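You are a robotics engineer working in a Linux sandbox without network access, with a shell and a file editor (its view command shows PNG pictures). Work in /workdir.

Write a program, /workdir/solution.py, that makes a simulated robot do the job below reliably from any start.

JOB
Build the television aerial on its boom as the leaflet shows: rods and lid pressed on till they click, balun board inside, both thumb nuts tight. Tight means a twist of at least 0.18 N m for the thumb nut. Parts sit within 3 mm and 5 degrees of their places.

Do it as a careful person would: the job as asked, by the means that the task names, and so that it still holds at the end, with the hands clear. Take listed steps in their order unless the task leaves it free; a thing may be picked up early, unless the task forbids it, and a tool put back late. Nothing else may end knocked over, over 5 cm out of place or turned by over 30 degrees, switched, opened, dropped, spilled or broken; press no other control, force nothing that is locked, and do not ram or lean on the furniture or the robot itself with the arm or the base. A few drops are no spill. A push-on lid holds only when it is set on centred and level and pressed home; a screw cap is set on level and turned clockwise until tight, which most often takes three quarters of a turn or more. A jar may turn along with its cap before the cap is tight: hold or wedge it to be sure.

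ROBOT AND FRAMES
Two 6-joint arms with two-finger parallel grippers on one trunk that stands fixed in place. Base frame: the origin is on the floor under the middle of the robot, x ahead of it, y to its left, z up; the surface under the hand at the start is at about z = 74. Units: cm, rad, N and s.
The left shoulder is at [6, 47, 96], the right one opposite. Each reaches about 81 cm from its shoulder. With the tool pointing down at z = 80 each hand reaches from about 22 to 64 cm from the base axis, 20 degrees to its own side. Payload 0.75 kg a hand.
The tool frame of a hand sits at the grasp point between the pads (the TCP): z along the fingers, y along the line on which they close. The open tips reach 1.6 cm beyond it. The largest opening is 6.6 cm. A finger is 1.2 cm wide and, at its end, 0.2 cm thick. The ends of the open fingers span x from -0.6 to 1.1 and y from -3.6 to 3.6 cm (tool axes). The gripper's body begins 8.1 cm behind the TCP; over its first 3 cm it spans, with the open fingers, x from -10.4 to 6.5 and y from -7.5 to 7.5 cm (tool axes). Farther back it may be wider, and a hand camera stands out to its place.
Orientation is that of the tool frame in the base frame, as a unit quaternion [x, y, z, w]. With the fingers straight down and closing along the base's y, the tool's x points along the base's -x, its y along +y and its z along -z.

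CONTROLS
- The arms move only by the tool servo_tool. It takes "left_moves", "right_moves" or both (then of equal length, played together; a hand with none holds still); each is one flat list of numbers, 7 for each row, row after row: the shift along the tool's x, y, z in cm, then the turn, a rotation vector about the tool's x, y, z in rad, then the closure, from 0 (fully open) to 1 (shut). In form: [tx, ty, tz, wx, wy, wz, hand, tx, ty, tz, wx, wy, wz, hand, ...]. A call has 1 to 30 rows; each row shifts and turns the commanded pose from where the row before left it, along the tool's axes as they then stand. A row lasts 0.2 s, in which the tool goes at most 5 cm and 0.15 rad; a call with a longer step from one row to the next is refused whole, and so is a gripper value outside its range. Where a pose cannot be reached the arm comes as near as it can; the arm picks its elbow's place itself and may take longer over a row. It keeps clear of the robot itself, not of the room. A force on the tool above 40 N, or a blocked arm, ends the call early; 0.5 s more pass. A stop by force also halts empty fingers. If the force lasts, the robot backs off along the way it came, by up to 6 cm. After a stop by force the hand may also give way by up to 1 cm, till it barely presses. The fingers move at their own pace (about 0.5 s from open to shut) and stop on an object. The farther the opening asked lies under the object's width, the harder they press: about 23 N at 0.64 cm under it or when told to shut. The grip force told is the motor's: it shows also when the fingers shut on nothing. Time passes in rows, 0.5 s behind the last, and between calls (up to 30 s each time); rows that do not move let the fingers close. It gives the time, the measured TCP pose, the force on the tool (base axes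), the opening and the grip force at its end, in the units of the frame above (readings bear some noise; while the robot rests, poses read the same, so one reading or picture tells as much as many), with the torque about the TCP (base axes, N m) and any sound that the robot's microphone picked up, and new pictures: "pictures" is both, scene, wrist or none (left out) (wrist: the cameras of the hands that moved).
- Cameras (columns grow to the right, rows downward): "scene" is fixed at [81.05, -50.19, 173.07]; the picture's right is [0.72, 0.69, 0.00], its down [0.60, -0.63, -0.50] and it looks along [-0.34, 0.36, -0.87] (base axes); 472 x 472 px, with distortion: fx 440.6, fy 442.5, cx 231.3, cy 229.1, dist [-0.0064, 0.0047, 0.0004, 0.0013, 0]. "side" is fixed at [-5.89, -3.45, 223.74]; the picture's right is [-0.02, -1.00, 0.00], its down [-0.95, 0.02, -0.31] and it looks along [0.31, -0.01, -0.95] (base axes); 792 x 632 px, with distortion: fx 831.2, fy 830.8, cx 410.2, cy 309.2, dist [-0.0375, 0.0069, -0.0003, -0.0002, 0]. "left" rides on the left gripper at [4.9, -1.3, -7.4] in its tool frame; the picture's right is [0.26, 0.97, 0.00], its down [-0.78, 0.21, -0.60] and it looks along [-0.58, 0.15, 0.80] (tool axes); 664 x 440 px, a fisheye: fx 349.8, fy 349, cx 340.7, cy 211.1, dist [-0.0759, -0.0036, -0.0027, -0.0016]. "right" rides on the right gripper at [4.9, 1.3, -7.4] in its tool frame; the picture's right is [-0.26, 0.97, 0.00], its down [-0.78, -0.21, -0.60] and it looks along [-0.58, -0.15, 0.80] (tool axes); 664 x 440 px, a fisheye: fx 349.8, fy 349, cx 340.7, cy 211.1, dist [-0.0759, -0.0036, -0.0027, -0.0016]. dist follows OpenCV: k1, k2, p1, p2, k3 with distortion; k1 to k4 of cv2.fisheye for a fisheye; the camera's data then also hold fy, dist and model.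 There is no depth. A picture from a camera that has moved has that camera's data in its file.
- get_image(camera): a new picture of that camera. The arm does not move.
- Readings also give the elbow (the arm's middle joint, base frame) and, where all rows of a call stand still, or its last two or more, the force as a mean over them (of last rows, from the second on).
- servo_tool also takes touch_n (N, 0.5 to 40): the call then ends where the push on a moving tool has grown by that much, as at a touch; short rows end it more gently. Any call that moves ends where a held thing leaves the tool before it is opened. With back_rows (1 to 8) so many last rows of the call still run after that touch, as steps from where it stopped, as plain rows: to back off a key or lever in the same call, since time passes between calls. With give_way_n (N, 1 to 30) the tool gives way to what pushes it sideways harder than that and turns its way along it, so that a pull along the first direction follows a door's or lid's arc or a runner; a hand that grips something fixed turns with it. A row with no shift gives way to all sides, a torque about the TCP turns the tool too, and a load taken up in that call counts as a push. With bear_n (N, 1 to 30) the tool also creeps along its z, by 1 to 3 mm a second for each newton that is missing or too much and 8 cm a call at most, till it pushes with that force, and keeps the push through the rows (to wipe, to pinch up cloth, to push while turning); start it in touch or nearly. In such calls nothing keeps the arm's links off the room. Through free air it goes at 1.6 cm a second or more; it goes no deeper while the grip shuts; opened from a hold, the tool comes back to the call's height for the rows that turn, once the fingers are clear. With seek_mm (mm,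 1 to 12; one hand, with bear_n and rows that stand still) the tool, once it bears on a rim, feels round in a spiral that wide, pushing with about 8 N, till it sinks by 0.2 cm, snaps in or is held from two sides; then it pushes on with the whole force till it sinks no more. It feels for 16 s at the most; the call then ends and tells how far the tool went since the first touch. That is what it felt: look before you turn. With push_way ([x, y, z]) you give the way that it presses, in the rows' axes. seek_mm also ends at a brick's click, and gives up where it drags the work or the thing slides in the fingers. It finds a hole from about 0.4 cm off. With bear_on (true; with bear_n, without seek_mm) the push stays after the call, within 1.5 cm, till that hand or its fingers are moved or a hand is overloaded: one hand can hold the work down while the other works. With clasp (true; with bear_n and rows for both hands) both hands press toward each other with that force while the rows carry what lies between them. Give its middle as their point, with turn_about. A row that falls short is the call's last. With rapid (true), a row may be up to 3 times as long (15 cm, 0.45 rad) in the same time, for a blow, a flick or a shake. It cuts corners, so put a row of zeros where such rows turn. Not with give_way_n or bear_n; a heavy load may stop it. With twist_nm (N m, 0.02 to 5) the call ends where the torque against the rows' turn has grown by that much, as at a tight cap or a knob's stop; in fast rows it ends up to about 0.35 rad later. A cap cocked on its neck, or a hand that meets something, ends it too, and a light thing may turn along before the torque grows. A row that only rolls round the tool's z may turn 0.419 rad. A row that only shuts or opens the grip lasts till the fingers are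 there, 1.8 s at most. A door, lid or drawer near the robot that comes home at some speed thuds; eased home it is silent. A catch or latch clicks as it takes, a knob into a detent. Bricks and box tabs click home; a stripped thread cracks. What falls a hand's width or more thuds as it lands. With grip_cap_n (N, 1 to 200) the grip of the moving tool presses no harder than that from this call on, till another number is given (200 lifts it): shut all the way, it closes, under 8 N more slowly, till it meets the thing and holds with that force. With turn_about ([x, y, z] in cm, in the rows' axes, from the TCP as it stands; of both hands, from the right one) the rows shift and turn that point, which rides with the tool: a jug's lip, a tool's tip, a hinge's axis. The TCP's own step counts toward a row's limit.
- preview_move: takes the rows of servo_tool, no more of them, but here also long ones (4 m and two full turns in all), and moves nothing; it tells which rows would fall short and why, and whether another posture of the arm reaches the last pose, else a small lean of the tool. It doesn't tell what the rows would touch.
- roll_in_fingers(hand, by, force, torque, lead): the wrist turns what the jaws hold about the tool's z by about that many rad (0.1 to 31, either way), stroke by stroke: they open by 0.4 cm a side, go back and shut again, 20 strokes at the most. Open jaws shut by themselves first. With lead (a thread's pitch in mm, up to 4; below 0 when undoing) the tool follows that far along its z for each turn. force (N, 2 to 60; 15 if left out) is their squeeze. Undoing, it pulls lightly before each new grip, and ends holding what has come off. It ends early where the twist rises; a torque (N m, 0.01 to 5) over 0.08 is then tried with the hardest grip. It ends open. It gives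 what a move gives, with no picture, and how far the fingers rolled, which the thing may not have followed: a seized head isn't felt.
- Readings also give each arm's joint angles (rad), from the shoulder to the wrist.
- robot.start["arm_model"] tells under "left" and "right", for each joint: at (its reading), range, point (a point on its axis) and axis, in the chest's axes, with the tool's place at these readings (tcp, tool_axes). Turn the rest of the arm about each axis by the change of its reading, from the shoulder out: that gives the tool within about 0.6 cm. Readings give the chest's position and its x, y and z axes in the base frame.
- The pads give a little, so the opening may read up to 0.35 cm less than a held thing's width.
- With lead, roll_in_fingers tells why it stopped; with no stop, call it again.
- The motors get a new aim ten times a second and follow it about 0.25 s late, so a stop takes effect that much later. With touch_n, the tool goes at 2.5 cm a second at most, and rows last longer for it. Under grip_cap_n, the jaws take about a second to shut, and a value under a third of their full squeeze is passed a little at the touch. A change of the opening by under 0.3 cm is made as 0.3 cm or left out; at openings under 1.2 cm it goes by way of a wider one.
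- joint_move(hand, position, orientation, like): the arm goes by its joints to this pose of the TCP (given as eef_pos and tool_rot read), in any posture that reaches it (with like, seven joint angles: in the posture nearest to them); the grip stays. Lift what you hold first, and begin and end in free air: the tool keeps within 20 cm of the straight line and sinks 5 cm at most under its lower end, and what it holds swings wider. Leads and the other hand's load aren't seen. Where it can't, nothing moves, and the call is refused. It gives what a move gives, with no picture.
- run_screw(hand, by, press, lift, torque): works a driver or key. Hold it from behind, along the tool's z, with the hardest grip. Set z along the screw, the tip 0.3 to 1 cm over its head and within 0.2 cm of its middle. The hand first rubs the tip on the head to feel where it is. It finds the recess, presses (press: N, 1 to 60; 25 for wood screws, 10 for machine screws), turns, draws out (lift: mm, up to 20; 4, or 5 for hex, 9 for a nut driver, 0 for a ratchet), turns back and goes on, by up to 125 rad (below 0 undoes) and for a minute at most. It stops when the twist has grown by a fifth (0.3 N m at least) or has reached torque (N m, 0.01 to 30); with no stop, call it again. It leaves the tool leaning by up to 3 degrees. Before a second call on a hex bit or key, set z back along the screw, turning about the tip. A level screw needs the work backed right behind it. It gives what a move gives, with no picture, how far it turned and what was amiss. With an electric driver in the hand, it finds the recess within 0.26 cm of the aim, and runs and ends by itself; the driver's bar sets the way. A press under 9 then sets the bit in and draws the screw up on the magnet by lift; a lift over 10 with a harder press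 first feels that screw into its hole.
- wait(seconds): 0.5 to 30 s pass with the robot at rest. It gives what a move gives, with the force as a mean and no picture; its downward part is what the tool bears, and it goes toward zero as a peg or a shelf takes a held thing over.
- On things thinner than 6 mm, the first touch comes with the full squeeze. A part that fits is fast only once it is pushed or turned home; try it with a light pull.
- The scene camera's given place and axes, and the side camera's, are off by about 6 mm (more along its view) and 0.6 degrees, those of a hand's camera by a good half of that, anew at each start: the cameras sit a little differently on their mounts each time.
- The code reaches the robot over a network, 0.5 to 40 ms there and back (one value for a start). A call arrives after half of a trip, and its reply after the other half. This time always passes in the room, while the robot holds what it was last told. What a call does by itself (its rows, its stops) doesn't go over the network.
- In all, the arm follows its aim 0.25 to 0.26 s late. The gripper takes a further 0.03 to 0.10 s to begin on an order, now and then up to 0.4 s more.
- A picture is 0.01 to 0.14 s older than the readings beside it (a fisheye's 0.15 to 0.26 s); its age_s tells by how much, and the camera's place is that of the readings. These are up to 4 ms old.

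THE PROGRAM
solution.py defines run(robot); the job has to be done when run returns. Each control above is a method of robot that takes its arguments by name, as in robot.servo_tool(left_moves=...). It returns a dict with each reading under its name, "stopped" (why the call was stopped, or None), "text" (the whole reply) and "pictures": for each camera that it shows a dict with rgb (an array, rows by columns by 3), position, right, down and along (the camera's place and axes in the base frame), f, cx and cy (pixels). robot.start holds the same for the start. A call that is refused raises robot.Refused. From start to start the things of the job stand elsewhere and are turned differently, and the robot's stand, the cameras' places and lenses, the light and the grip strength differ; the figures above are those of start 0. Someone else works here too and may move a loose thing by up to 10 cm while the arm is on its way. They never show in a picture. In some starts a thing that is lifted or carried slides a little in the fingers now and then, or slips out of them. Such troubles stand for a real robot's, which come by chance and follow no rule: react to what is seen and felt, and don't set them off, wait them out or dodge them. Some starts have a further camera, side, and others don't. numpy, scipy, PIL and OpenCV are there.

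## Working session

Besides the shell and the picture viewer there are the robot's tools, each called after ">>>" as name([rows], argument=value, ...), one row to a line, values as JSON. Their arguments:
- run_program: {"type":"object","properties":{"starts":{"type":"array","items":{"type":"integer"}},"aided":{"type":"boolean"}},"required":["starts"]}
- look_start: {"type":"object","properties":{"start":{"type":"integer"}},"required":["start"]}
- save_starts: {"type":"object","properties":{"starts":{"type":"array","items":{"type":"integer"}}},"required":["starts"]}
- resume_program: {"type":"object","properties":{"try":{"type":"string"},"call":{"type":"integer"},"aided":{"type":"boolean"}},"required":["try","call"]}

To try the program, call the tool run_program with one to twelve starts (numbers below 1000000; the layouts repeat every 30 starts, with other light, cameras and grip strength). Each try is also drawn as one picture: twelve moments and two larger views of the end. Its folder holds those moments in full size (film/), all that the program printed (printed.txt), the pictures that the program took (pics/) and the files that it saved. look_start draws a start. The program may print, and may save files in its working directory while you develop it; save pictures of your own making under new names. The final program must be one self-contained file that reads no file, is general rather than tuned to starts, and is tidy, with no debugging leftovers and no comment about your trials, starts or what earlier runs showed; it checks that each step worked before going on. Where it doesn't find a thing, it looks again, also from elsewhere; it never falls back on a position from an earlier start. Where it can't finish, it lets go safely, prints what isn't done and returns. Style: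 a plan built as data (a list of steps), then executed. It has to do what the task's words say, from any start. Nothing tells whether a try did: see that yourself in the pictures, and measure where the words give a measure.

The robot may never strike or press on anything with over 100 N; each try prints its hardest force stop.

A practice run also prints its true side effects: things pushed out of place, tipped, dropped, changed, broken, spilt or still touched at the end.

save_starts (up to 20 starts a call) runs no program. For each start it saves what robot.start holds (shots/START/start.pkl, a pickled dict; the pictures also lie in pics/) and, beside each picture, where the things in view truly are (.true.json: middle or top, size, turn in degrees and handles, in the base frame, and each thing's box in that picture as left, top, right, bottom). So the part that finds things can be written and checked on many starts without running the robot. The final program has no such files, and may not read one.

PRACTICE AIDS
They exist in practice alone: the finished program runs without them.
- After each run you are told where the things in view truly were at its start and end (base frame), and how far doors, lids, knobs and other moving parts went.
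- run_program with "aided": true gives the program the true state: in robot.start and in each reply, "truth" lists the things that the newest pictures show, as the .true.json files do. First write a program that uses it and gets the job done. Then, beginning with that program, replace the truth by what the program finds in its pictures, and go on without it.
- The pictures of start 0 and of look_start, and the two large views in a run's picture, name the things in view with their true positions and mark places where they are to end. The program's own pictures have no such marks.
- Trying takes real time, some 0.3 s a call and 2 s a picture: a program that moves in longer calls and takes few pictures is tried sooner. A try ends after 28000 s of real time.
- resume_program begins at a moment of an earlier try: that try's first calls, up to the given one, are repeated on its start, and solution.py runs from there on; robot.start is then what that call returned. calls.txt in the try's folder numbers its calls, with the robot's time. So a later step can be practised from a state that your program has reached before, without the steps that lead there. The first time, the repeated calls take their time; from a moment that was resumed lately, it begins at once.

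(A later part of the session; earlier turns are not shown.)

```bash
cd /workdir && cat src/a_geom.py src/b_shape.py src/c_things.py
```

```text
import functools
import itertools
from collections import Counter, namedtuple

import cv2
import numpy as np
from scipy.sparse import csr_matrix
from scipy.sparse.csgraph import dijkstra
from scipy.spatial import ConvexHull
from scipy.spatial.transform import Rotation

# ------------------------------------------------------------------ geometry
# Units are cm, rad and N. A pose is a 4 x 4 matrix; most helpers also take stacks of them.

X, Y, Z = np.eye(3)
DEG = np.pi / 180


def unit(v):
    v = np.asarray(v, float)
    return v / np.maximum(np.linalg.norm(v, axis=-1, keepdims=True), 1e-12)


def norm(v):
    return np.linalg.norm(v, axis=-1)


def ramp(x, a, b):
    """Goes from 0 at a to 1 at b."""
    return np.clip((x - a) / (b - a), 0, 1)


def rot(w):
    w = np.asarray(w, float)
    return Rotation.from_rotvec(w.reshape(-1, 3)).as_matrix().reshape(w.shape + (3,))


def rotvec(R):
    return Rotation.from_matrix(R.reshape(-1, 3, 3)).as_rotvec().reshape(R.shape[:-1])


def pose(p=(0, 0, 0), R=np.eye(3)):
    T = np.zeros(np.broadcast_shapes(np.shape(p)[:-1], np.shape(R)[:-2]) + (4, 4))
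    T[..., :3, 3], T[..., :3, :3], T[..., 3, 3] = p, R, 1
    return T


def turn(axis, angle):
    return pose(R=rot(np.multiply.outer(angle, axis)))


def frame(p, y, z):
    """The pose at p with this z axis, and its y axis as near to y as can be."""
    z = unit(z)
    x = unit(np.cross(y, z))
    return pose(p, np.column_stack([x, np.cross(z, x), z]))


def inv(T):
    back = np.swapaxes(T[..., :3, :3], -1, -2)
    return pose(-(back @ T[..., :3, 3:])[..., 0], back)


def carry(T, points):
    """The points, given in the frame T, in the frame that T is given in."""
    points = np.asarray(points, float)
    moved = np.atleast_2d(points) @ np.swapaxes(T[..., :3, :3], -1, -2) + T[..., None, :3, 3]
    return moved[..., 0, :] if points.ndim == 1 else moved


def shifted(T, d):
    return pose(T[..., :3, 3] + d, T[..., :3, :3])


def raised(T, height):
    return shifted(T, np.multiply.outer(height, Z))


def exp6(d):
    return pose(d[..., :3], rot(d[..., 3:]))


def log6(T):
    return np.concatenate([T[..., :3, 3], rotvec(T[..., :3, :3])], axis=-1)


def gap(A, B):
    """Distance and angle between two poses."""
    d = log6(inv(A) @ B)
    return norm(d[..., :3]), norm(d[..., 3:])


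def blend(A, B, t):
    return A @ exp6(np.multiply.outer(t, log6(inv(A) @ B)))


def angle(a, b):
    return np.arccos(np.clip((unit(a) * unit(b)).sum(-1), -1, 1))


def adjoint(T):
    """Takes a small motion in T's frame to the frame that T is given in."""
    A = np.zeros((6, 6))
    A[:3, :3] = A[3:, 3:] = T[:3, :3]
    A[:3, 3:] = np.cross(T[:3, 3], T[:3, :3].T).T
    return A


def spread(cm, degrees):
    """A pose's covariance, from its doubt along and about its own axes."""
    return np.diag(np.r_[np.ones(3) * cm, np.ones(3) * degrees * DEG] ** 2)

# -------------------------------------------------------------------- shapes

COLOURS = ['blue', 'unblue', 'orange', 'red', 'yellow', 'green', 'metal', 'black', 'grey', 'hole', 'tin']
Piece = namedtuple('Piece', 'corners colour step hole')


def solid(corners, colour, step=0.25, hole=False):
    return Piece(np.array(corners, float), colour, step, hole)


def box(x, y, z, colour, step=0.25):
    """Each side is a pair of limits, or a length centred on zero."""
    sides = [s if np.ndim(s) else (-s / 2, s / 2) for s in (x, y, z)]
    return solid(list(itertools.product(*sides)), colour, step)


def cylinder(a, b, radius, colour, step=0.4, sides=16, hole=False):
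    axis = unit(np.subtract(b, a))
    T = frame(a, X if abs(axis[0]) < 0.9 else Y, axis)
    t = np.arange(sides) * 2 * np.pi / sides
    ring = radius * (np.outer(np.cos(t), T[:3, 0]) + np.outer(np.sin(t), T[:3, 1]))
    return solid(np.vstack([ring + a, ring + b]), colour, step, hole)


def bore(centre, radius, out=Z):
    """The mouth of a round hole, drawn as a dark disc on its face."""
    return cylinder(np.add(centre, -0.05 * out), np.add(centre, 0.01 * out), radius, 'hole', hole=True)


class Solid:
    """A union of convex pieces."""

    def __init__(self, pieces):
        self.pieces, self.hulls = pieces, [ConvexHull(piece.corners) for piece in pieces]
        planes = [h.equations[np.unique(h.equations.round(3) + 0.0, axis=0, return_index=True)[1]] for h in self.hulls]
        self.planes, self.first = np.vstack(planes), np.cumsum([0] + [len(p) for p in planes[:-1]])
        self.corners = np.vstack([p.corners for p in pieces])
        self.low, self.high = self.corners.min(0), self.corners.max(0)
        self.centre = (self.low + self.high) / 2
        self.radius = norm(self.corners - self.centre).max()

    def wires(self):
        """The corners, and points along the edges between them."""
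        ends = np.vstack([p.corners[np.roll(h.simplices, k, 1)[:, :2]] for p, h in zip(self.pieces, self.hulls) for k in range(3)])
        points = np.vstack([self.corners, np.linspace(ends[:, 0], ends[:, 1], 9).reshape(-1, 3)])
        return points[np.unique((points / 1.2).round(), axis=0, return_index=True)[1]]

    def depths(self, points):
        """How far each point lies outside each piece (negative inside)."""
        return np.maximum.reduceat(points @ self.planes[:, :3].T + self.planes[:, 3], self.first, axis=1)

    def clearance(self, points, most=1.5):
        near = points[(np.abs(points - self.centre) < self.high - self.centre + most).all(1)]
        return self.depths(near).min(initial=most)

    def hides(self, eye, points, grow=0.0):
        """Which of the lines from the eye to the points pass through the solid."""
        start = self.planes[:, :3] @ eye + self.planes[:, 3] - grow
        slope = (points - eye) @ self.planes[:, :3].T
        slope[np.abs(slope) < 1e-9] = 1e-9
        t = -start / slope
        enter = np.maximum.reduceat(np.where(slope < 0, t, 0.0), self.first, axis=1)
        leave = np.minimum.reduceat(np.where(slope > 0, t, 1.0), self.first, axis=1)
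        return (np.maximum(enter, 0) < np.minimum(leave, 1)).any(1)


class Shape(Solid):
    """A solid with coloured points sampled on its edges and faces."""

    def __init__(self, pieces):
        super().__init__(pieces)
        edges, faces = [], []
        for k, (hull, piece) in enumerate(zip(self.hulls, pieces)):
            edges += self.edge_samples(hull, piece, k)
            faces += self.face_samples(hull, piece, k)
        self.colours = np.array([COLOURS.index(p.colour) for p in pieces])
        edges, faces = np.array(edges), np.array(faces)
        p, n1, n2, own = edges[:, :3], edges[:, 6:9], edges[:, 9:12], edges[:, 12].astype(int)
        disc = np.array([piece.hole for piece in pieces])[own]
        seam = (self.depths(p + 0.04 * n1 - 0.02 * n2).min(1) < 0) | (self.depths(p + 0.04 * n2 - 0.02 * n1).min(1) < 0)
        edges = edges[np.where(disc, self.depths(p).min(1) > -0.01, ~seam)]
        faces = faces[self.depths(faces[:, :3] + 0.03 * faces[:, 3:6]).min(1) > 0]
        self.edge, self.tangent, self.side1, self.side2 = np.split(edges[:, :12], 4, axis=1)
        self.edge_colour = self.colours[edges[:, 12].astype(int)]
        self.spacing = edges[:, 13]
        self.sharp = (self.side1 * self.side2).sum(1) < 0.5
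        self.face, self.normal = faces[:, :3], faces[:, 3:6]
        self.face_colour, self.area = self.colours[faces[:, 6].astype(int)], faces[:, 7]
        self.middle = self.area @ self.face / self.area.sum()
        points = np.vstack([self.corners, self.edge, self.face])
        self.cloud = points[np.unique((points / 0.4).round(), axis=0, return_index=True)[1]]

    @staticmethod
    def edge_samples(hull, piece, k):
        rows = []
        for f, (corners, neighbours) in enumerate(zip(hull.simplices, hull.neighbors)):
            for i, g in enumerate(neighbours):
                n1, n2 = hull.equations[[f, g], :3]
                if g > f and n1 @ n2 < 0.9999:
                    a, b = piece.corners[np.delete(corners, i)]
                    n = max(1, round(norm(b - a) / piece.step))
                    rows += [np.r_[a + (b - a) * (j + 0.5) / n, unit(b - a), n1, n2, k, norm(b - a) / n]
                             for j in range(n)]
        return rows

    @staticmethod
    def face_samples(hull, piece, k):
        a, b, c = piece.corners[hull.simplices].transpose(1, 0, 2)
        area = np.cumsum(np.linalg.norm(np.cross(b - a, c - a), axis=1) / 2)
        i = np.arange(max(2, int(area[-1] / (1.5 * piece.step) ** 2))) + 0.5
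        t = np.searchsorted(area, i / len(i) * area[-1])
        u, v = np.sqrt(i * 0.7549 % 1)[:, None], (i * 0.5698 % 1)[:, None]
        p = a[t] + u * (b[t] - a[t]) + u * v * (c[t] - b[t])
        return list(np.column_stack([p, hull.equations[t, :3], np.tile([k, area[-1] / len(t)], (len(t), 1))]))

    def outline(self, eye):
        """The edge points in sight from the eye, and which of them lie on a piece's rim."""
        look = eye - self.edge
        f1, f2 = (look * self.side1).sum(1) > 0, (look * self.side2).sum(1) > 0
        index = np.flatnonzero((f1 != f2) | (f1 & f2 & self.sharp))
        index = index[~self.hides(eye, self.edge[index] + 0.03 * unit(look[index]), -0.004)]
        return index, (f1 != f2)[index]



# -------------------------------------------------------------------- things
# Each part is drawn as it stands on the boom: x along the boom, z up, its lowest point at z = 0.

BOARD_TOP, BOARD_SIZE, BOARD_THICK = 74.8, np.array([90.0, 34.0]), 0.8
BOOM_TOP = 8.7
HOLES = -25.55 + 4.6 * np.arange(8)
STUDS = (17.0, 25.7)
OPENING = 6.6
LEAFLET_WIDTH, LEAFLET_SLOPE = 42.3, np.array([0, 15.0, 26.0])


def sides(a, b):
    """The limits from a to b, and their mirror image."""
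    return [(a, b), (-b, -a)]


def board_shape():
    return Shape([box(*BOARD_SIZE, (-BOARD_THICK, 0), 'blue', 1.5)])


def border_shape():
    """Bands on either side of the board's edge, by which it is first found in a picture."""
    (x, y), z = BOARD_SIZE / 2, (-0.1, 0)
    return Shape([strip for a, b, colour in ((-2.5, 0, 'blue'), (0, 2.5, 'unblue')) for strip in
                  [box(2 * x, s, z, colour, 1.2) for s in sides(y + a, y + b)]
                  + [box(s, 2 * y - 5, z, colour, 1.2) for s in sides(x + a, x + b)]])


def boom_shape():
    tube = (BOOM_TOP - 1.5, BOOM_TOP)
    return Shape([box(54.55, 1.5, tube, 'metal', 0.6), box((-20, 17), 8, (0, 0.95), 'grey', 0.9)]
                 + [box(x, 1.5, tube, 'black', 0.4) for x in sides(27.275, 27.6)]
                 + [box((x - 1, x + 1), 1.45, (0.95, tube[0]), 'black', 0.6) for x in (-13.9, 9.9)]
                 + [bore((x, 0, BOOM_TOP), 0.26) for x in HOLES]
                 + [cylinder((x, 0, BOOM_TOP), (x, 0, 10.5), 0.25, 'metal', 0.25) for x in STUDS])


def leaflet_shape():
    """The leaflet with its prop and a little room around them; the origin is the middle of its lower edge."""
    side = [-0.6 * Y, LEAFLET_SLOPE + [0, -0.3, 0.6], LEAFLET_SLOPE + Y, (LEAFLET_SLOPE[1] + 2) * Y]
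    return Shape([solid([p + s * (LEAFLET_WIDTH / 2 + 0.8) * X for p in side for s in (-1, 1)], 'grey', 1.0)])


def rod_shape(length, colour):
    leg = (1.3, 0), (1.3, 1.4), (0.8, 1.4), (0.8, 0.2), (1.0, 0)
    return Shape([box(1.8, 2.57, (1.4, 3.1), colour), cylinder((0, -length / 2, 2.3), (0, length / 2, 2.3), 0.4, 'metal'),
                  cylinder(0.9 * Z, 1.4 * Z, 0.22, colour, sides=8)]
                 + [solid([(x, s * y, z) for x in (-0.9, 0.9) for y, z in leg], colour) for s in (-1, 1)])


def nut_shape():
    return Shape([cylinder((0, 0, 1.68), (0, 0, 3.4), 1.28, 'red', 0.3, 24),
                  cylinder((0, 0, 0), (0, 0, 1.68), 0.9, 'red', 0.3, 20), bore((0, 0, 0), 0.28, -Z)])


def balun_shape():
    return Shape([box(3.5, 4.3, (0, 0.18), 'green'), box(2.0, 2.6, (0.18, 2.2), 'tin')])


def lid_shape():
    return Shape([box(5.0, 5.8, (0, 2.6), 'yellow')])


def dipole_shape():
    floor, ledge, top = 1.7, 2.12, 2.8
    pieces = [box(5.0, 5.8, (1.3, floor), 'grey'), box((2.5, 5.7), 2.6, (1.3, 1.8), 'grey'), bore((4.5, 0, 1.8), 0.33)]
    pieces += [box((-2.5, 5.7), y, (0, 1.3), 'grey') for y in sides(0.8, 1.3)]
    for (x, y), z in (((2.5, 2.9), (floor, ledge)), ((2.165, 2.565), (ledge, top))):
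        pieces += [box(s, 2 * y, z, 'grey') for s in sides(1.87, x)] + [box(3.74, s, z, 'grey') for s in sides(2.285, y)]
    for s in (-1, 1):
        bend = [(1.43 * np.cos(t), s * (9.6 + 1.43 * np.sin(t)), 1.7) for t in np.linspace(0, np.pi, 6)]
        loop = [(1.43, s * 2.9, 1.7)] + bend + [(-1.43, s * 2.9, 1.7)]
        pieces += [cylinder(a, b, 0.28, 'metal', 0.5, 12) for a, b in zip(loop, loop[1:])]
    return Shape(pieces)


def reflector_shape():
    return Shape([box(1.7, 2.5, (5.3, 10.9), 'black', 0.3), box((0.85, 5.3), 2.5, (5.3, 5.92), 'black', 0.3),
                  bore((4.3, 0, 5.92), 0.33)]
                 + [box(3.0, y, (0, 5.3), 'black', 0.3) for y in sides(0.85, 1.25)]
                 + [cylinder((0, s * 1.25, z), (0, s * 12, z), 0.4, 'metal', 0.6)
                    for s in (-1, 1) for z in (0.95, 3.0, 7.0, 9.7)])


def finger_blades(width):
    tip = [(x, y, 1.6) for x in (-0.14, 0.86) for y in (0.015, 0.17)]
    root = [(x, y, -4.0) for x, y in ((-2.05, 0.52), (1.92, 0.6), (1.98, 2.58), (-2.05, 2.0))]
    return [solid((np.array(tip + root) + width / 2 * Y) * [1, s, 1], 'grey', 0.3) for s in (-1, 1)]


def finger_roots(width):
    side = (-2.1, -3.8), (1.95, -3.75), (2.5, -4.3), (2.85, -5.0), (2.85, -5.8), (2.2, -6.6), (2.0, -8.2), (-2.9, -8.2), (-2.9, -6)
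    corners = np.array([(x, y + width / 2, z) for x, z in side for y in (0.55, 2.95)])
    return [solid(corners * [1, s, 1], 'grey', 1.0) for s in (-1, 1)]


@functools.cache
def hand_solid(width):
    """The fingers, the rail, the bracket on one side of it, the camera on the other, and the wrist."""
    bracket = (-9.8, -9.3), (-12.1, -12.5), (-8.1, -14.7), (-3.5, -14), (-3.5, -9.3)
    camera = (6.5, 1.3, -8.1), (5.6, 2.6, -7.1), (2, 2.6, -7.1), (2, 2.8, -10.8), (6.5, 2.8, -10.8)
    return Solid(finger_blades(width) + finger_roots(width)
                 + [box((-2.7, 2.4), 15.2, (-10.6, -7.8), 'grey'), cylinder(-9 * Z, -23 * Z, 4.4, 'grey', sides=8),
                    solid([(x, y, z) for x, z in bracket for y in (-2.5, 2.5)], 'grey'),
                    solid([(x, s * y, z) for x, y, z in camera for s in (-1, 1)], 'grey')])


# A pinch: the point between the fingers, their closing line, the width there, how far the tips reach past the point,
# a penalty, the most lean at which the part may be fitted from this hold (None: only carried), and the tips' middle.
# A grasp: the tool's pose in the part's frame; where the fingers come askew, they turn the part by skew as they shut.
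FINGERTIP, MAKESHIFT = np.array([0.36, 0, 1.6]), 3
Pinch = namedtuple('Pinch', 'point line width past penalty lean tip', defaults=[None, FINGERTIP])
Grasp = namedtuple('Grasp', 'T width opening penalty lean skew', defaults=[0])


class Kind:
    """A sort of part: its shape, how often it looks the same in a turn, the heights over its seat at which it may catch
    on the way down, how it can lie and how it can be held."""

    def __init__(self, name, shape, folds, gates, downs, pinches):
        self.name, self.shape, self.folds, self.gates, self.pinches = name, shape, folds, gates, pinches
        self.rests = [self.resting(unit(down)) for down in downs]

    def resting(self, down):
        T = turn(unit(np.cross(down, -Z) + 1e-9 * Y), angle(down, -Z))
        x, y, _ = carry(T, self.shape.middle)
        return shifted(T, [-x, -y, -carry(T, self.shape.corners)[:, 2].min()])

    def attitudes(self, rest, step):
        """The rest at all headings that look different, so many degrees apart."""
        return turn(Z, np.arange(0, 360 / (self.folds if abs(rest[2, 2]) > 0.99 else 1), step) * DEG) @ rest

    def cores(self):
        """For each rest, points just under the faces that show from above, as many of each colour, and their colours."""
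        shape, cores = self.shape, []
        for T in self.rests:
            up = T[2, :3]
            shown = shape.area * np.maximum(shape.normal @ up + 0.4, 0) * (shape.face_colour != COLOURS.index('hole'))
            shown *= ~shape.hides(shape.centre + 200 * up, shape.face + 0.1 * shape.normal)
            area = np.cumsum(shown / (np.bincount(shape.face_colour, shown)[shape.face_colour] + 0.5))
            i = np.searchsorted(area, (np.arange(60) + 0.5) / 60 * area[-1])
            cores.append((shape.face[i] - 0.1 * shape.normal[i], shape.face_colour[i]))
        return cores

    def grasps(self):
        """The tool's poses in the part's frame, from all round each pinch, that leave the rest of the part free."""
        found = {}
        for point, line, width, past, penalty, lean, tip in self.pinches:
            opening = min(OPENING, round(width + (1.4 if width > 1 else 0.9), 1))
            base = frame(point, line, Z if abs(line[1]) > 0.9 else Y)
            for T in base @ turn(Y, np.arange(0, 360, 10) * DEG):
                for T in T @ turn(Z, [0, np.pi]) @ pose(past * Z - tip):
                    points = carry(inv(T), self.shape.cloud)
                    proud = points[np.abs(points[:, 1]) > width / 2 + 0.05]
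                    if min(hand_solid(opening).clearance(points), hand_solid(width).clearance(proud)) > 0.19:
                        for twin in turn(Z, np.arange(self.folds) * 2 * np.pi / self.folds) @ T:
                            found.setdefault(tuple(twin.round(3).ravel()), Grasp(twin, width, opening, penalty, lean))
        return list(found.values())


def rod_kind(name, length, colour):
    return Kind(name, rod_shape(length, colour), 2, [1.3], [-Z, X, Z],
                [Pinch((0, 0, 2.25), X, 1.8, 0.5, 0, 42), Pinch((0, 0, 1.1), Y, 2.6, 0.35, 0),
                 Pinch((0, 0, 1.1), Y, 2.6, 0.15, 1), Pinch((0.55, 0, 0.9), Y, 2.6, 0.3, 1)]
                + [Pinch((0, y, 2.3), rot(roll * DEG * Y) @ X, 0.8, 0.45, y + abs(np.sin(2 * roll * DEG)))
                   for y in (3.0, 5.0) for roll in range(0, 180, 15)])


SHORT_ROD, LONG_ROD = rod_kind('short rod', 12.5, 'orange'), rod_kind('long rod', 14.8, 'black')
NUT = Kind('thumb nut', nut_shape(), 12, [1.2], [-Z, X, Z],
           [Pinch((0, 0, 2.5), Y, 2.56, 0.7, 0, 1, 1.6 * Z), Pinch((0, 0, 2.5), Y, 2.56, 0.45, 0.2),
            Pinch((0, 0, 2.5), Y, 2.56, 0.25, 2.5)])
LID = Kind('lid', lid_shape(), 2, [0.6], [-Z], [Pinch((0, 0, 1.7), Y, 5.8, 0.6, 1, 22), Pinch((0, 0, 1.7), X, 5.0, 0.6, 0)])
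BALUN = Kind('balun board', balun_shape(), 2, [0.95], [-Z, Z, (2.02, 0, 0.75), (0, 2.02, 0.85)],
             [Pinch((0, 0, 1.55), X, 2.0, 0.4, 0, 22), Pinch((0, 0, 1.55), Y, 2.6, 0.4, 0, 22),
              Pinch((0, 0, 0.1), X, 3.5, 0.5, 2), Pinch((0, 0, 0.1), Y, 4.3, 0.5, 2)])
DIPOLE = Kind('dipole', dipole_shape(), 1, [1.7], [-Z],
              [Pinch((4.2, 0, 1.1), Y, 2.6, 0.5, 0, 32), Pinch((0, 2.35, 1.7), X, 5.0, 0.3, 1.5),
               Pinch((0, -2.35, 1.7), X, 5.0, 0.3, 1.5)])
REFLECTOR = Kind('reflector', reflector_shape(), 1, [5.3, 1.8], [-Z, (-5.6, 0, 0.65)],
                 [Pinch((0, 0, 9.9), X, 1.7, 0.7, 0, 22), Pinch((0, 0, 8.35), Y, 2.5, 0.3, 2)])
KINDS = [REFLECTOR, DIPOLE, LID, BALUN, NUT, SHORT_ROD, LONG_ROD]
BOARD, BORDER, BOOM, LEAFLET = board_shape(), border_shape(), boom_shape(), leaflet_shape()
ROBOT_BODY = Solid([box((-40, 17.5), 160, (60, 83.3), 'grey')] + [box((-8, 20), y, (83, 89), 'grey') for y in sides(37, 57)])
```

```bash
cd /workdir && cat src/d_view.py src/e_fit.py
```

```text
# ------------------------------------------------------------------ pictures


def sample(image, uv):
    """The image's values at these (fractional) pixels."""
    flat = np.asarray(uv, np.float32).reshape(-1, 2)
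    padded = np.zeros((-(-max(len(flat), 1) // 256) * 256, 2), np.float32)
    padded[:len(flat)] = flat
    values = cv2.remap(image, padded.reshape(-1, 256, 2), None, cv2.INTER_LINEAR, borderMode=cv2.BORDER_REPLICATE)
    return values.reshape(len(padded), -1)[:len(flat)].reshape(np.shape(uv)[:-1] + image.shape[2:])


def camera_pose(picture):
    return frame(picture['position'], picture['down'], picture['along'])


def colour_maps(rgb):
    """How well each pixel suits each of the colours, from 0 to 1: for sure, and if it is washed out or tinted."""
    hsv = cv2.cvtColor(cv2.GaussianBlur(rgb, (0, 0), 0.7).astype(np.float32) / 255, cv2.COLOR_RGB2HSV)
    h, s, v = hsv.transpose(2, 0, 1)

    def hue(middle, full, none):
        return ramp(np.abs((h - middle + 180) % 360 - 180), none, full)

    blue = hue(213, 15, 30) * ramp(s, 0.13, 0.26)
    table = hue(40, 12, 22) * ramp(s, 0.06, 0.14) * ramp(s, 0.55, 0.45)
    dull = ramp(s, 0.32, 0.2) * (1 - blue)
    white = ramp(v, 0.72, 0.85) * dull * (1 - table * ramp(v, 0.97, 0.9))
    plain = np.maximum(dull * (1 - table), white)
    golden = ramp(h - 16 * ramp(v, 0.35, 0.9) - 7 * ramp(s, 0.6, 0.3), 21, 27)
    green = hue(145, 25, 45) * ramp(s, 0.1, 0.25)
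    yellow = hue(50, 25, 40) * golden * ramp(s + 0.25 * ramp(h, 50, 58) * ramp(v, 0.7, 0.85), 0.42, 0.54)
    none = 0 * h
    maps = dict(blue=(blue, none), unblue=(1 - blue, none), hole=(ramp(v, 0.8, 0.5), none),
                orange=(hue(26, 15, 20) * (1 - golden) * ramp(s + 0.2 * ramp(v, 0.9, 1), 0.38, 0.52),
                        hue(32, 16, 24) * ramp(s, 0.1, 0.18) * ramp(v, 0.7, 0.85)),
                red=(hue(0, 7, 12) * ramp(s + 0.15 * ramp(v, 0.7, 0.95), 0.35, 0.55), none),
                yellow=(yellow, np.maximum(hue(70, 26, 36) * ramp(v, 0.5, 0.65), white)),
                green=(green, none),
                metal=(plain * ramp(v, 0.1, 0.25), dull * ramp(v, 0.1, 0.25)), grey=(plain, dull),
                black=(ramp(v, 0.5, 0.3) * np.maximum(ramp(s, 0.4, 0.25), ramp(v, 0.12, 0.06)), none),
                tin=(np.maximum(np.maximum(plain, 0.7 * green), 0.5 - 0.3 * blue), dull))
    return np.array([maps[name] for name in COLOURS], np.float16).swapaxes(0, 1)


class View:
    """A picture with its lens, its camera's pose, its usable pixels and how well each pixel suits each colour."""

    def __init__(self, picture):
        self.camera = camera_pose(picture)
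        self.focal = np.array([picture['f'], picture.get('fy', picture['f'])], float)
        self.centre = np.array([picture['cx'], picture['cy']], float)
        self.dist = np.array(picture.get('dist', np.zeros(5)), float)
        self.fisheye = picture.get('model') == 'fisheye'
        self.rgb = np.asarray(picture['rgb'])
        tone = cv2.GaussianBlur(np.log(self.rgb.astype(np.float32) + 25), (0, 0), 0.6)
        self.tone = 2.0 * tone - 1.2 * tone.mean(2, keepdims=True)
        self.sure, self.washed = colour_maps(self.rgb)
        self.suits = self.sure
        self.clear = np.zeros(self.rgb.shape[:2], bool)
        self.clear[4:-4, 4:-4] = True
        if self.fisheye:
            v, u = np.indices(self.clear.shape)
            self.clear &= np.hypot(u - self.centre[0], v - self.centre[1]) < 0.92 * self.focal[0]

    def pixels(self, p):
        """Where points given in the camera's frame fall."""
        k, r = self.dist, np.hypot(p[..., 0], p[..., 1]) + 1e-9
        if self.fisheye:
            t = np.minimum(np.arctan2(r, p[..., 2]), 1.4)
            bent = t * (1 + np.polyval(np.r_[k[::-1], 0], t * t))
        else:
            t = np.minimum(r / np.maximum(p[..., 2], 1e-3), 1.5)
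            bent = t * (1 + k[0] * t ** 2 + k[1] * t ** 4)
        return p[..., :2] * (bent / r)[..., None] * self.focal + self.centre

    def pixel_jacobian(self, p):
        here = self.pixels(p)
        return np.stack([(self.pixels(p + 1e-3 * axis) - here) / 1e-3 for axis in np.eye(3)], axis=-1)

    def rays(self, uv):
        K = np.array([[self.focal[0], 0, self.centre[0]], [0, self.focal[1], self.centre[1]], [0, 0, 1]])
        undistort = cv2.fisheye.undistortPoints if self.fisheye else cv2.undistortPoints
        flat = undistort(np.asarray(uv, float).reshape(-1, 1, 2), K, self.dist)[:, 0]
        return unit(np.column_stack([flat, np.ones(len(flat))]))

    def index(self, uv):
        h, w = self.clear.shape
        return np.clip(uv[..., 1] + 0.5, 0, h - 1).astype(int), np.clip(uv[..., 0] + 0.5, 0, w - 1).astype(int)

    def usable(self, uv):
        return self.clear[self.index(uv)]

    def silhouette(self, pieces, T, margin=0):
        """The pixels that the pieces, at T in the camera's frame, cover."""
        mask = np.zeros(self.clear.shape, np.uint8)
        for piece in pieces:
            a, b = piece.corners[np.array(np.triu_indices(len(piece.corners), 1))]
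            steps = int(np.clip(norm(a - b).max() / 1.5, 1, 30)) if len(piece.corners) < 20 else 0
            p = carry(T, np.linspace(a, b, steps + 1).reshape(-1, 3) if steps else piece.corners)
            p = p[p[:, 2] > 0.25 * norm(p)]
            if len(p) > 2:
                cv2.fillConvexPoly(mask, cv2.convexHull(self.pixels(p).round().astype(np.int32)), 1)
        return cv2.dilate(mask, np.ones((2 * margin + 1,) * 2, np.uint8)) > 0

    def covered(self, things, margin=0):
        """The pixels that the things (shape, pose) cover."""
        return np.any([self.silhouette(shape.pieces, inv(self.camera) @ T, margin) for shape, T in things], axis=0)

    def contrast(self, tone, T, outline, within, step):
        """How much higher the tone is a step (pixels) inside an outline than outside it; T lies in the camera's frame."""
        uv = self.pixels(carry(T, outline))
        inward = step * unit(self.pixels(carry(T, within)) - uv)
        return (np.clip(sample(tone, uv + inward) - sample(tone, uv - inward), -0.3, 1) * self.usable(uv)).mean(-1)

    def discount(self, board):
        """Washed-out and plain colours tell much on the blue board, but nothing where the table has them too."""
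        (h, w), T = self.clear.shape, inv(board) @ self.camera
        rays = self.rays(np.stack(np.meshgrid(np.arange(0, w, 4), np.arange(0, h, 4)), -1)) @ T[:3, :3].T
        hit = T[:2, 3] - rays[:, :2] * T[2, 3] / np.minimum(rays[:, 2:], -1e-3)
        off = cv2.resize((np.abs(hit) > BOARD_SIZE / 2).any(1).reshape(-(-h // 4), -1).astype(np.uint8), (w, h)) > 0
        self.suits = np.maximum(self.sure, self.washed * np.where(off, 0.5, 0.9).astype(np.float16))
        for name, wide in (('metal', 3.2), ('black', 3.2), ('grey', 3.2), ('tin', 4.0), ('green', 5.5)):
            suits, kernel = self.suits[COLOURS.index(name)], np.ones((int(wide * self.focal[0] / T[2, 3]) | 1,) * 2, np.uint8)
            suits -= suits * off * cv2.morphologyEx(cv2.blur(suits.astype(np.float32), (5, 5)), cv2.MORPH_OPEN, kernel) / 2

    def edges_across(self, uv, normal, reach, colour, rim, most=4):
        """The likeliest edges on a short line across each point: their offsets and strengths."""
        steps = np.arange(-reach - 3, reach + 4)
        line = uv[:, None] + steps[:, None] * normal[:, None]
        side = 1.5 * (normal[:, ::-1] * [1, -1])[:, None]
        left, middle, right = (sample(self.tone, line + s * side) for s in (-1, 0, 1))
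        tone = (left + middle + right) / 3
        across = np.linalg.norm(tone[:, 2:] - tone[:, :-2], axis=2)
        slant = np.linalg.norm(left - right, axis=2)[:, 1:-1]
        a, b, c = across[:, 1:-3], across[:, 2:-2], across[:, 3:-1]
        strength = ramp(b, 0.03, 0.25) ** 0.7 * ramp(slant[:, 2:-2] / (b + 1e-6), 1.2, 0.5) * ((b > a) & (b >= c))
        offset = steps[3:-3] + np.clip(0.5 * (a - c) / np.minimum(a - 2 * b + c, -1e-6), -0.5, 0.5)
        rows, columns = self.index(line)
        suits = self.suits[colour[:, None], rows, columns]
        inside, outside = suits[:, 1:-5], suits[:, 5:-1]
        vivid = np.isin(colour, [COLOURS.index(name) for name in ('orange', 'red', 'green')])[:, None]
        strength *= (0.15 + 0.85 * inside) * np.where(rim[:, None], 1 - (0.5 + 0.25 * vivid) * outside, 0.5)
        strength *= self.clear[rows, columns][:, 3:-3]
        best = np.argsort(-strength, axis=1)[:, :most]
        return np.take_along_axis(offset, best, 1), np.take_along_axis(strength, best, 1)


# ------------------------------------------------- fitting shapes to pictures

ROUNDING = 0.03  # how far a real, rounded edge may lie from its model


class Belief:
    """A pose that pictures may correct, unless it comes without a covariance."""

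    def __init__(self, T, covariance=None):
        self.T, self.prior, self.covariance = T, T, covariance
        self.info = None if covariance is None else np.linalg.inv(covariance)


Sight = namedtuple('Sight', 'view camera shape body')


def relative(sight):
    return inv(sight.camera.T) @ sight.body.T


def colour_score(sight, most=250):
    """How many pixels that the shape would fill have its colours, less those that have not."""
    shape, view, T = sight.shape, sight.view, relative(sight)
    every = -(-len(shape.face) // most)
    p = carry(T, shape.face[::every])
    facing = np.maximum(-(p * (shape.normal[::every] @ np.swapaxes(T[..., :3, :3], -1, -2))).sum(-1), 0)
    pixels = every * shape.area[::every] * facing / norm(p) ** 3 * view.focal[0] ** 2
    rows, columns = view.index(view.pixels(p))
    gain = 2 * view.suits[shape.face_colour[::every], rows, columns].astype(np.float32) - 1
    return (pixels * gain * view.clear[rows, columns]).sum(-1)


def search(sights, belief, scales=(1, 0.6, 0.35, 0.2), count=250, most=250, worth=30, seed=0):
    """Moves the belief, within its doubt, to where the shapes' colours suit the pictures best."""
    root, random = np.linalg.cholesky(belief.covariance), np.random.default_rng(seed)
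    best = np.linalg.solve(root, log6(inv(belief.prior) @ belief.T))
    for scale in scales:
        trials = np.vstack([best, best + scale * random.normal(size=(count, 6))])
        belief.T = belief.prior @ exp6(trials @ root.T)
        score = sum(colour_score(sight, most) for sight in sights) - 0.5 * worth * (trials ** 2).sum(1)
        best = trials[score.argmax()]
    belief.T = belief.prior @ exp6(root @ best)
    return score.max()


def in_sight(sight, points, others):
    """Which points (camera frame) are in the picture and behind neither fingers nor other things."""
    clear = sight.view.usable(sight.view.pixels(points))
    for other in others:
        if other.view is sight.view and other is not sight and clear.any():
            back = inv(relative(other))
            eye, p = back[:3, 3], carry(back, points)
            along = p - eye
            t = np.clip((along @ (other.shape.centre - eye)) / (along * along).sum(1), 0, 1)
            near = clear & (np.linalg.norm(eye + t[:, None] * along - other.shape.centre, axis=1) < other.shape.radius)
            if near.any():
                clear[near] = ~other.shape.hides(eye, p[near] - 0.15 * unit(along[near]), 0.03)
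    return clear


def edge_points(sight, others):
    """The shape's visible edge points: camera frame place, pixel, outward normal in the picture."""
    shape, view, T = sight.shape, sight.view, relative(sight)
    index, rim = shape.outline(inv(T)[:3, 3])
    p = carry(T, shape.edge[index])
    keep = in_sight(sight, p, others)
    index, rim, p = index[keep], rim[keep], p[keep]
    uv, J = view.pixels(p), view.pixel_jacobian(p)
    along = np.einsum('nij,nj->ni', J, shape.tangent[index] @ T[:3, :3].T)
    out = np.einsum('nij,nj->ni', J, (shape.side1[index] + shape.side2[index]) @ T[:3, :3].T)
    normal = unit(along[:, ::-1] * [1, -1])
    normal *= np.where((normal * out).sum(1) < 0, -1, 1)[:, None]
    weight = np.clip(np.linalg.norm(along, axis=1) * shape.spacing[index] / 6, 0, 1.5)
    return index, rim, p, uv, normal, np.einsum('ni,nij->nj', normal, J), weight


def fit(sights, reaches=(8, 4, 3), covers=(), faith=0.25):
    """Moves the beliefs till the shapes' edges lie on edges of the pictures.

    Gives each sight's share of supported edge points and their number, and leaves on each belief the
    covariance that remains."""
    free = []
    for belief in [b for s in sights for b in (s.camera, s.body)]:
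        if belief.info is not None and not any(belief is b for b in free):
            free.append(belief)
    slot = {id(b): slice(6 * k, 6 * k + 6) for k, b in enumerate(free)}
    size, everything = 6 * len(free), list(sights) + list(covers)
    for reach in reaches:
        points = []
        for k, sight in enumerate(sights):
            index, rim, p, uv, normal, slope, weight = edge_points(sight, everything)
            J = np.zeros((len(p), size))
            if id(sight.camera) in slot:
                J[:, slot[id(sight.camera)]] = -np.hstack([slope, np.cross(p, slope)])
            if id(sight.body) in slot:
                local = slope @ relative(sight)[:3, :3]
                J[:, slot[id(sight.body)]] = np.hstack([local, np.cross(sight.shape.edge[index], local)])
            offset, strength = sight.view.edges_across(uv, normal, reach, sight.shape.edge_colour[index], rim)
            points.append((J, offset, strength, weight, np.full(len(p), k), ROUNDING * sight.view.focal[0] / norm(p)))
        J, offset, strength, weight, owner, slop = map(np.concatenate, zip(*points))
        prior, pull = np.zeros((size, size)), np.zeros(size)
        for b in free:
            prior[slot[id(b)], slot[id(b)]] = b.info
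            pull[slot[id(b)]] = b.info @ log6(inv(b.T) @ b.prior)
        step = np.zeros(size)
        for sigma in np.hypot(np.geomspace(0.6 * reach, max(0.65, 0.15 * reach), 8)[:, None], slop):
            share = strength * np.exp(-0.5 * ((offset - (J @ step)[:, None]) / sigma[:, None]) ** 2)
            share /= share.sum(1, keepdims=True) + 0.08
            trust = weight * faith / np.maximum(sigma, 1.0) ** 2
            H = J.T @ (J * (trust * share.sum(1))[:, None]) + prior
            step = np.linalg.solve(H, J.T @ (trust * (share * offset).sum(1)) + pull)
        for b in free:
            b.T = b.T @ exp6(step[slot[id(b)]])
    covariance = np.linalg.inv(H)
    for b in free:
        b.covariance = covariance[slot[id(b)], slot[id(b)]]
    hit = (strength * (np.abs(offset - (J @ step)[:, None]) < 1 + slop[:, None])).max(1) > 0.15
    total = np.bincount(owner, weight, len(sights))
    return np.bincount(owner, weight * hit, len(sights)) / np.maximum(total, 1e-6), total
```

```bash
cd /workdir && cat src/f_arm.py
```

```text
# ---------------------------------------------------------------------- arms

UPPER_ARM, FOREARM, HAND_LENGTH = np.array([6.0, 0, 30]), 30.0, 19.97
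JOINT_LOW = np.array([-2.0, -1.5, 0.5, -2.9, 0.25, -2.95])
JOINT_HIGH = np.array([2.0, 1.2, 2.9, 2.9, 2.12, 2.95])

# An arm's errors: its stand (shift, turn), its joints' zeros, their give under load, its camera's seat,
# and a rest at the tool that only holds near the present posture.
STAND, ZEROS, GIVE, SEAT, DRIFT = (slice(6 * k, 6 * k + 6) for k in range(5))
ERROR_SPREAD = np.r_[1.5, 1.5, 0.7, np.r_[0.5, 0.5, 1.0, 1.5, 1.5, 1.5, 4, 4, 4, 0, 0.1, 0.2, 0.6, 0.6, 0] * DEG,
                     0.2, 0.2, 0.4, np.full(3, 0.25 * DEG), np.full(3, 0.09), np.full(3, 0.18 * DEG)]
# A joint rests off its command by its sag (rad for each N m) and by friction against the way that it came (rad).
SAG, FRICTION = 1e-3 * np.array([0, 3.0, 3.2, 10, 12, 0]), 1e-3 * np.array([4.2, 11, 6.5, 1.5, 1.5, 3])
COMPLIANCE = 1e-3 * np.array([3.5, 3.8, 3.5, 11, 11.5, 0])
LEVERS = np.array([50.0, 50, 35, 20, 20, 10])
FULL_SPEED = 4.4


def postures_between(a, b, step):
    """From after a up to b, so that the hand goes about so many cm from one to the next."""
    return np.linspace(a, b, int(norm((b - a) * LEVERS) / step) + 2)[1:]


class Kinematics:
    """An arm's joints and poses, as it reads them and as they truly are."""

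    def __init__(self, start, side):
        self.side, self.sign = side, -1 if side == 'left' else 1
        self.shoulder = np.add(start['chest position'], start['arm_model'][side]['point'][1])
        self.mount = inv(self.read_pose(start)) @ camera_pose(start['pictures'][side])
        self.error, self.doubt = np.zeros(len(ERROR_SPREAD)), np.diag(ERROR_SPREAD ** 2)

    def read_pose(self, reply):
        return pose(reply[self.side + '_eef_pos'], Rotation.from_quat(reply[self.side + '_tool_rot']).as_matrix())

    def links(self, q):
        """The frames after each joint; the last one lies at the grasp point."""
        q = np.moveaxis(q, -1, 0)
        moves = [(self.shoulder, self.sign * Z), (0 * Z, Y), (UPPER_ARM, Y), (FOREARM * Z, self.sign * Z),
                 (0 * Z, Y), (HAND_LENGTH * Z, self.sign * Z)]
        return list(itertools.accumulate((shifted(turn(axis, a), p) for (p, axis), a in zip(moves, q)), np.matmul))

    def forward(self, q):
        return self.links(q)[-1]

    def inverse(self, T):
        """The joints for a pose, elbow up; NaN where it lies out of reach."""
        wrist = T[..., :3, 3] - HAND_LENGTH * T[..., :3, 2] - self.shoulder
        heading, out, up = np.arctan2(wrist[..., 1], wrist[..., 0]), norm(wrist[..., :2]), wrist[..., 2]
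        length, crook, far = norm(UPPER_ARM), np.arctan2(UPPER_ARM[0], UPPER_ARM[2]), norm(wrist)
        cosine = (length ** 2 + far ** 2 - FOREARM ** 2) / (2 * length * far)
        upper = np.arctan2(out, up) - np.arccos(np.minimum(cosine, 1))
        fore = np.arctan2(out - length * np.sin(upper), up - length * np.cos(upper))
        M = (turn(Y, -fore) @ turn(Z, -heading) @ T)[..., :3, :3]
        q = np.stack([self.sign * heading, upper - crook, fore - upper + crook,
                      self.sign * np.arctan2(M[..., 1, 2], M[..., 0, 2]), np.arccos(np.clip(M[..., 2, 2], -1, 1)),
                      self.sign * np.arctan2(M[..., 2, 1], -M[..., 2, 0])], axis=-1)
        return np.where(cosine[..., None] > 1, np.nan, q)

    @staticmethod
    def loads(q):
        """Roughly, the torque of the arm's own weight on each joint (N m)."""
        _, upper, elbow, roll, pitch, _ = np.moveaxis(q, -1, 0)
        out, up = np.sin(upper + elbow), np.cos(upper + elbow)
        at_elbow = 3.4 * out + 0.66 * (out * np.cos(pitch) + up * np.sin(pitch) * np.cos(roll))
        at_roll = -0.66 * out * np.sin(pitch) * np.sin(roll)
        at_pitch = 0.66 * (up * np.sin(pitch) + out * np.cos(pitch) * np.cos(roll))
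        return np.stack([0 * out, at_elbow + 6.2 * np.sin(upper + 0.2), at_elbow, at_roll, at_pitch, 0 * out], axis=-1)

    def stand(self, error):
        return pose(self.shoulder) @ exp6(error[..., STAND]) @ pose(-self.shoulder)

    def tool_at(self, q, error=None):
        """Where the tool truly is when the joints read q."""
        e = self.error if error is None else error
        return self.stand(e) @ self.forward(q + e[..., ZEROS] + e[..., GIVE] * self.loads(q)) @ exp6(e[..., DRIFT])

    def camera_at(self, q, error=None):
        e = self.error if error is None else error
        return self.tool_at(q, e) @ self.mount @ exp6(e[..., SEAT])

    def joints_for(self, T):
        """The readings at which the tool truly is at T; NaN where that is beyond a joint's range."""
        true = self.inverse(inv(self.stand(self.error)) @ T @ inv(exp6(self.error[DRIFT])))
        q = true - self.error[ZEROS]
        q = q - self.error[GIVE] * self.loads(q)
        fits = ((q > JOINT_LOW) & (q < JOINT_HIGH)).all(-1, keepdims=True)
        return np.where(fits, q, np.nan)

    def camera_slope(self, q):
        """How the camera's pose changes with each of the errors."""
        nudged = self.camera_at(q, self.error + 1e-4 * np.eye(len(self.error)))
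        return log6(inv(self.camera_at(q)) @ nudged).T / 1e-4

    def learn(self, slope, expected, seen, left):
        """Kalman step: a pose with this slope and expected covariance was seen off by so much, with what is left."""
        gain = self.doubt @ slope.T @ np.linalg.inv(expected)
        self.error = self.error + gain @ seen
        self.doubt = self.doubt - gain @ (expected - left) @ gain.T

    def forget(self, travel):
        """Lets the local rest fade as the arm moves on."""
        keep = np.ones(len(self.error))
        keep[DRIFT] = np.exp(-0.1 - travel / 25)
        self.error = self.error * keep
        self.doubt = self.doubt * np.outer(keep, keep) + np.diag((1 - keep ** 2) * ERROR_SPREAD ** 2)

    @property
    def seat(self):
        """The camera's pose in the tool's frame."""
        return self.mount @ exp6(self.error[SEAT])


class Arm(Kinematics):
    """Moves an arm whose joints trail their command by friction."""

    def __init__(self, robot, side):
        super().__init__(robot.start, side)
        self.robot, self.closure, self.bias, self.in_step, self.clicked = robot, 0.0, np.zeros((2, 6)), False, False
        self.take(robot.start)
        self.command = self.q.copy()

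    def take(self, reply):
        def own(name):
            return np.array(reply[f'{self.side}_{name}'])

        self.q = 0.6 * np.delete(own('joint angles'), 2) + 0.4 * self.inverse(self.read_pose(reply))
        self.reply, self.width, self.force, self.torque = reply, own('width'), own('ft_force'), own('wrist_torque')
        self.twist = abs(self.torque @ self.read_pose(reply)[:3, 2])
        self.clicked |= any(sound in str(reply.get('heard')) for sound in ('snap', 'click'))
        return reply

    @property
    def tool(self):
        return self.tool_at(self.q)

    def trail(self, q, way):
        """How far the joints rest from their command after moving this way."""
        return SAG * self.loads(q) - way * FRICTION + np.where(way > 0, *self.bias) * np.abs(way)

    def lose_step(self):
        """Notes that the robot has moved the command on its own."""
        self.command, self.in_step = self.q - self.trail(self.q, np.zeros(6)), False

    def regain_step(self):
        """Sets the command to a known pose; the hand must be in free air."""
        if not self.in_step:
            command = self.q - self.trail(self.q, np.zeros(6))
            T = self.forward(command)
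            self.take(self.robot.joint_move(hand=self.side, position=T[:3, 3].tolist(),
                                            orientation=Rotation.from_matrix(T[:3, :3]).as_quat().tolist(),
                                            like=np.insert(self.q, 2, 0).tolist()))
            self.command, self.in_step = command, True

    def servo(self, steps, **options):
        rows = np.column_stack([steps, np.full(len(steps), self.closure)])
        return self.take(self.robot.servo_tool(**{self.side + '_moves': rows.ravel().tolist()}, **options))

    def stand_still(self, rows=1, **options):
        return self.servo(np.zeros((rows, 6)), **options)

    def set_opening(self, width, **options):
        self.closure = float(np.clip(1 - width / OPENING, 0, 1))
        return self.stand_still(**options)

    def roll(self, by, pace=0.4, **options):
        """Turns the last joint alone, about the tool's z; False where a stop came first."""
        rows = int(abs(by) / pace) + 1
        if self.servo(np.tile(np.r_[0, 0, 0, Z * by / rows], (rows, 1)), **options)['stopped']:
            self.lose_step()
            return False
        self.command = self.command + np.r_[0, 0, 0, Z * by * self.sign]
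        return True

    def play(self, commands, **options):
        """Sends the command through these postures, in steps no longer than a row may be."""
        knots = np.vstack([self.command, commands])
        far, turned = gap(self.forward(knots[:-1]), self.forward(knots[1:]))
        parts = np.maximum(np.ceil(np.maximum(far / 4.85, turned / 0.143)), 1).astype(int)
        poses = self.forward(np.vstack([knots[:1]] + [np.linspace(a, b, n + 1)[1:] for a, b, n in zip(knots, knots[1:], parts)]))
        steps = log6(inv(poses[:-1]) @ poses[1:])
        for first in range(0, len(steps), 30):
            reply = self.servo(steps[first:first + 30], **options)
            if reply['stopped'] or 'out of reach' in reply['text']:
                self.lose_step()
                return False
        self.command = knots[-1]
        return True

    def follow(self, postures, speed=FULL_SPEED, **options):
        """Goes through the postures, easing in and out, with the command ahead of each joint by its friction.

        The speed, in cm a row, is a number or a function of the postures."""
        knots = np.vstack([self.q, postures])
        fine = np.vstack([knots[:1]] + [postures_between(a, b, 2.5) for a, b in zip(knots, knots[1:])])
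        far, turned = gap(self.forward(fine[:-1]), self.forward(fine[1:]))
        if callable(speed):
            gone = np.cumsum(far + 10 * turned)
            speed = (speed(fine[1:]) + 0.5 * np.abs(gone - gone[:, None])).min(1)
        along = np.r_[0, np.cumsum(np.maximum(far / speed, turned / np.minimum(speed / 15, 0.13)) + 1e-9)]
        rows = np.arange(int(np.ceil(along[-1] + (2 if along[-1] > 1 else 0))))
        pace = np.minimum(np.minimum((rows + 1) / 2, (rows[::-1] + 0.5) / 2), 1)
        path = np.column_stack([np.interp(np.cumsum(pace) / pace.sum() * along[-1], along, joint) for joint in fine.T])
        driven, way, commands = np.ptp(knots, axis=0) * LEVERS > 0.03, np.zeros(6), []
        for a, b in zip(np.vstack([self.q, path]), path):
            way = np.where(driven & (np.abs(b - a) > 1e-6), np.sign(b - a), way)
            commands.append(np.where(way, b - self.trail(b, way), self.command))
        travel = norm(np.ptp(knots, axis=0) * LEVERS)
        self.forget(travel)
        self.bias, self.way = self.bias * np.exp(-travel / 60), way
        return self.play(commands, **options)

    def line(self, T, speed=1.2, **options):
        """Takes the tool straight to T."""
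        steps = max(1, int(gap(self.tool, T)[0] / 1.5))
        postures = self.joints_for(blend(self.tool, T, np.arange(1, steps + 1) / steps))
        return not np.isnan(postures).any() and self.follow(postures, speed, **options)

    def press(self, T, force, point, rows=2):
        """Leans on the work with this force, straight down at a point of the tool, which is at T."""
        goal = self.joints_for(T)
        heights = carry(self.forward(goal + 1e-4 * np.eye(7, 6)), point)[:, 2]
        levers = (heights[:6] - heights[6]) / 1e-4 / 100
        sinking = self.joints_for(raised(T, -0.1)) - goal
        way = np.sign(sinking) * (np.abs(sinking) * LEVERS > 0.03)
        command = goal - self.trail(goal, way) - COMPLIANCE * levers * force
        return not np.isnan(command).any() and self.play(np.vstack([np.linspace(self.command, command, rows + 1)[1:], command, command]))

    def settle(self, T, within=0.12, tries=3):
        """Nudges the joints till the tool rests at T, and learns their friction from it."""
        for _ in range(tries):
            goal, (far, turned) = self.joints_for(T), gap(self.tool, T)
            if np.isnan(goal).any() or far < within and turned < 0.2 * within:
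                break
            off = np.abs(goal - self.q) * LEVERS
            if not self.follow([np.where(off < max(0.4 * within, 0.25 * off.max()), self.q, goal)]):
                return False
            surprise = np.clip(self.q - self.command - self.trail(self.q, self.way), -0.006, 0.006)
            self.bias += np.array([1, 1, 1, 0.4, 0.4, 0.6]) * 0.8 * surprise * [self.way > 0, self.way < 0]
        return gap(self.tool, T)[0] < 4 * within
```

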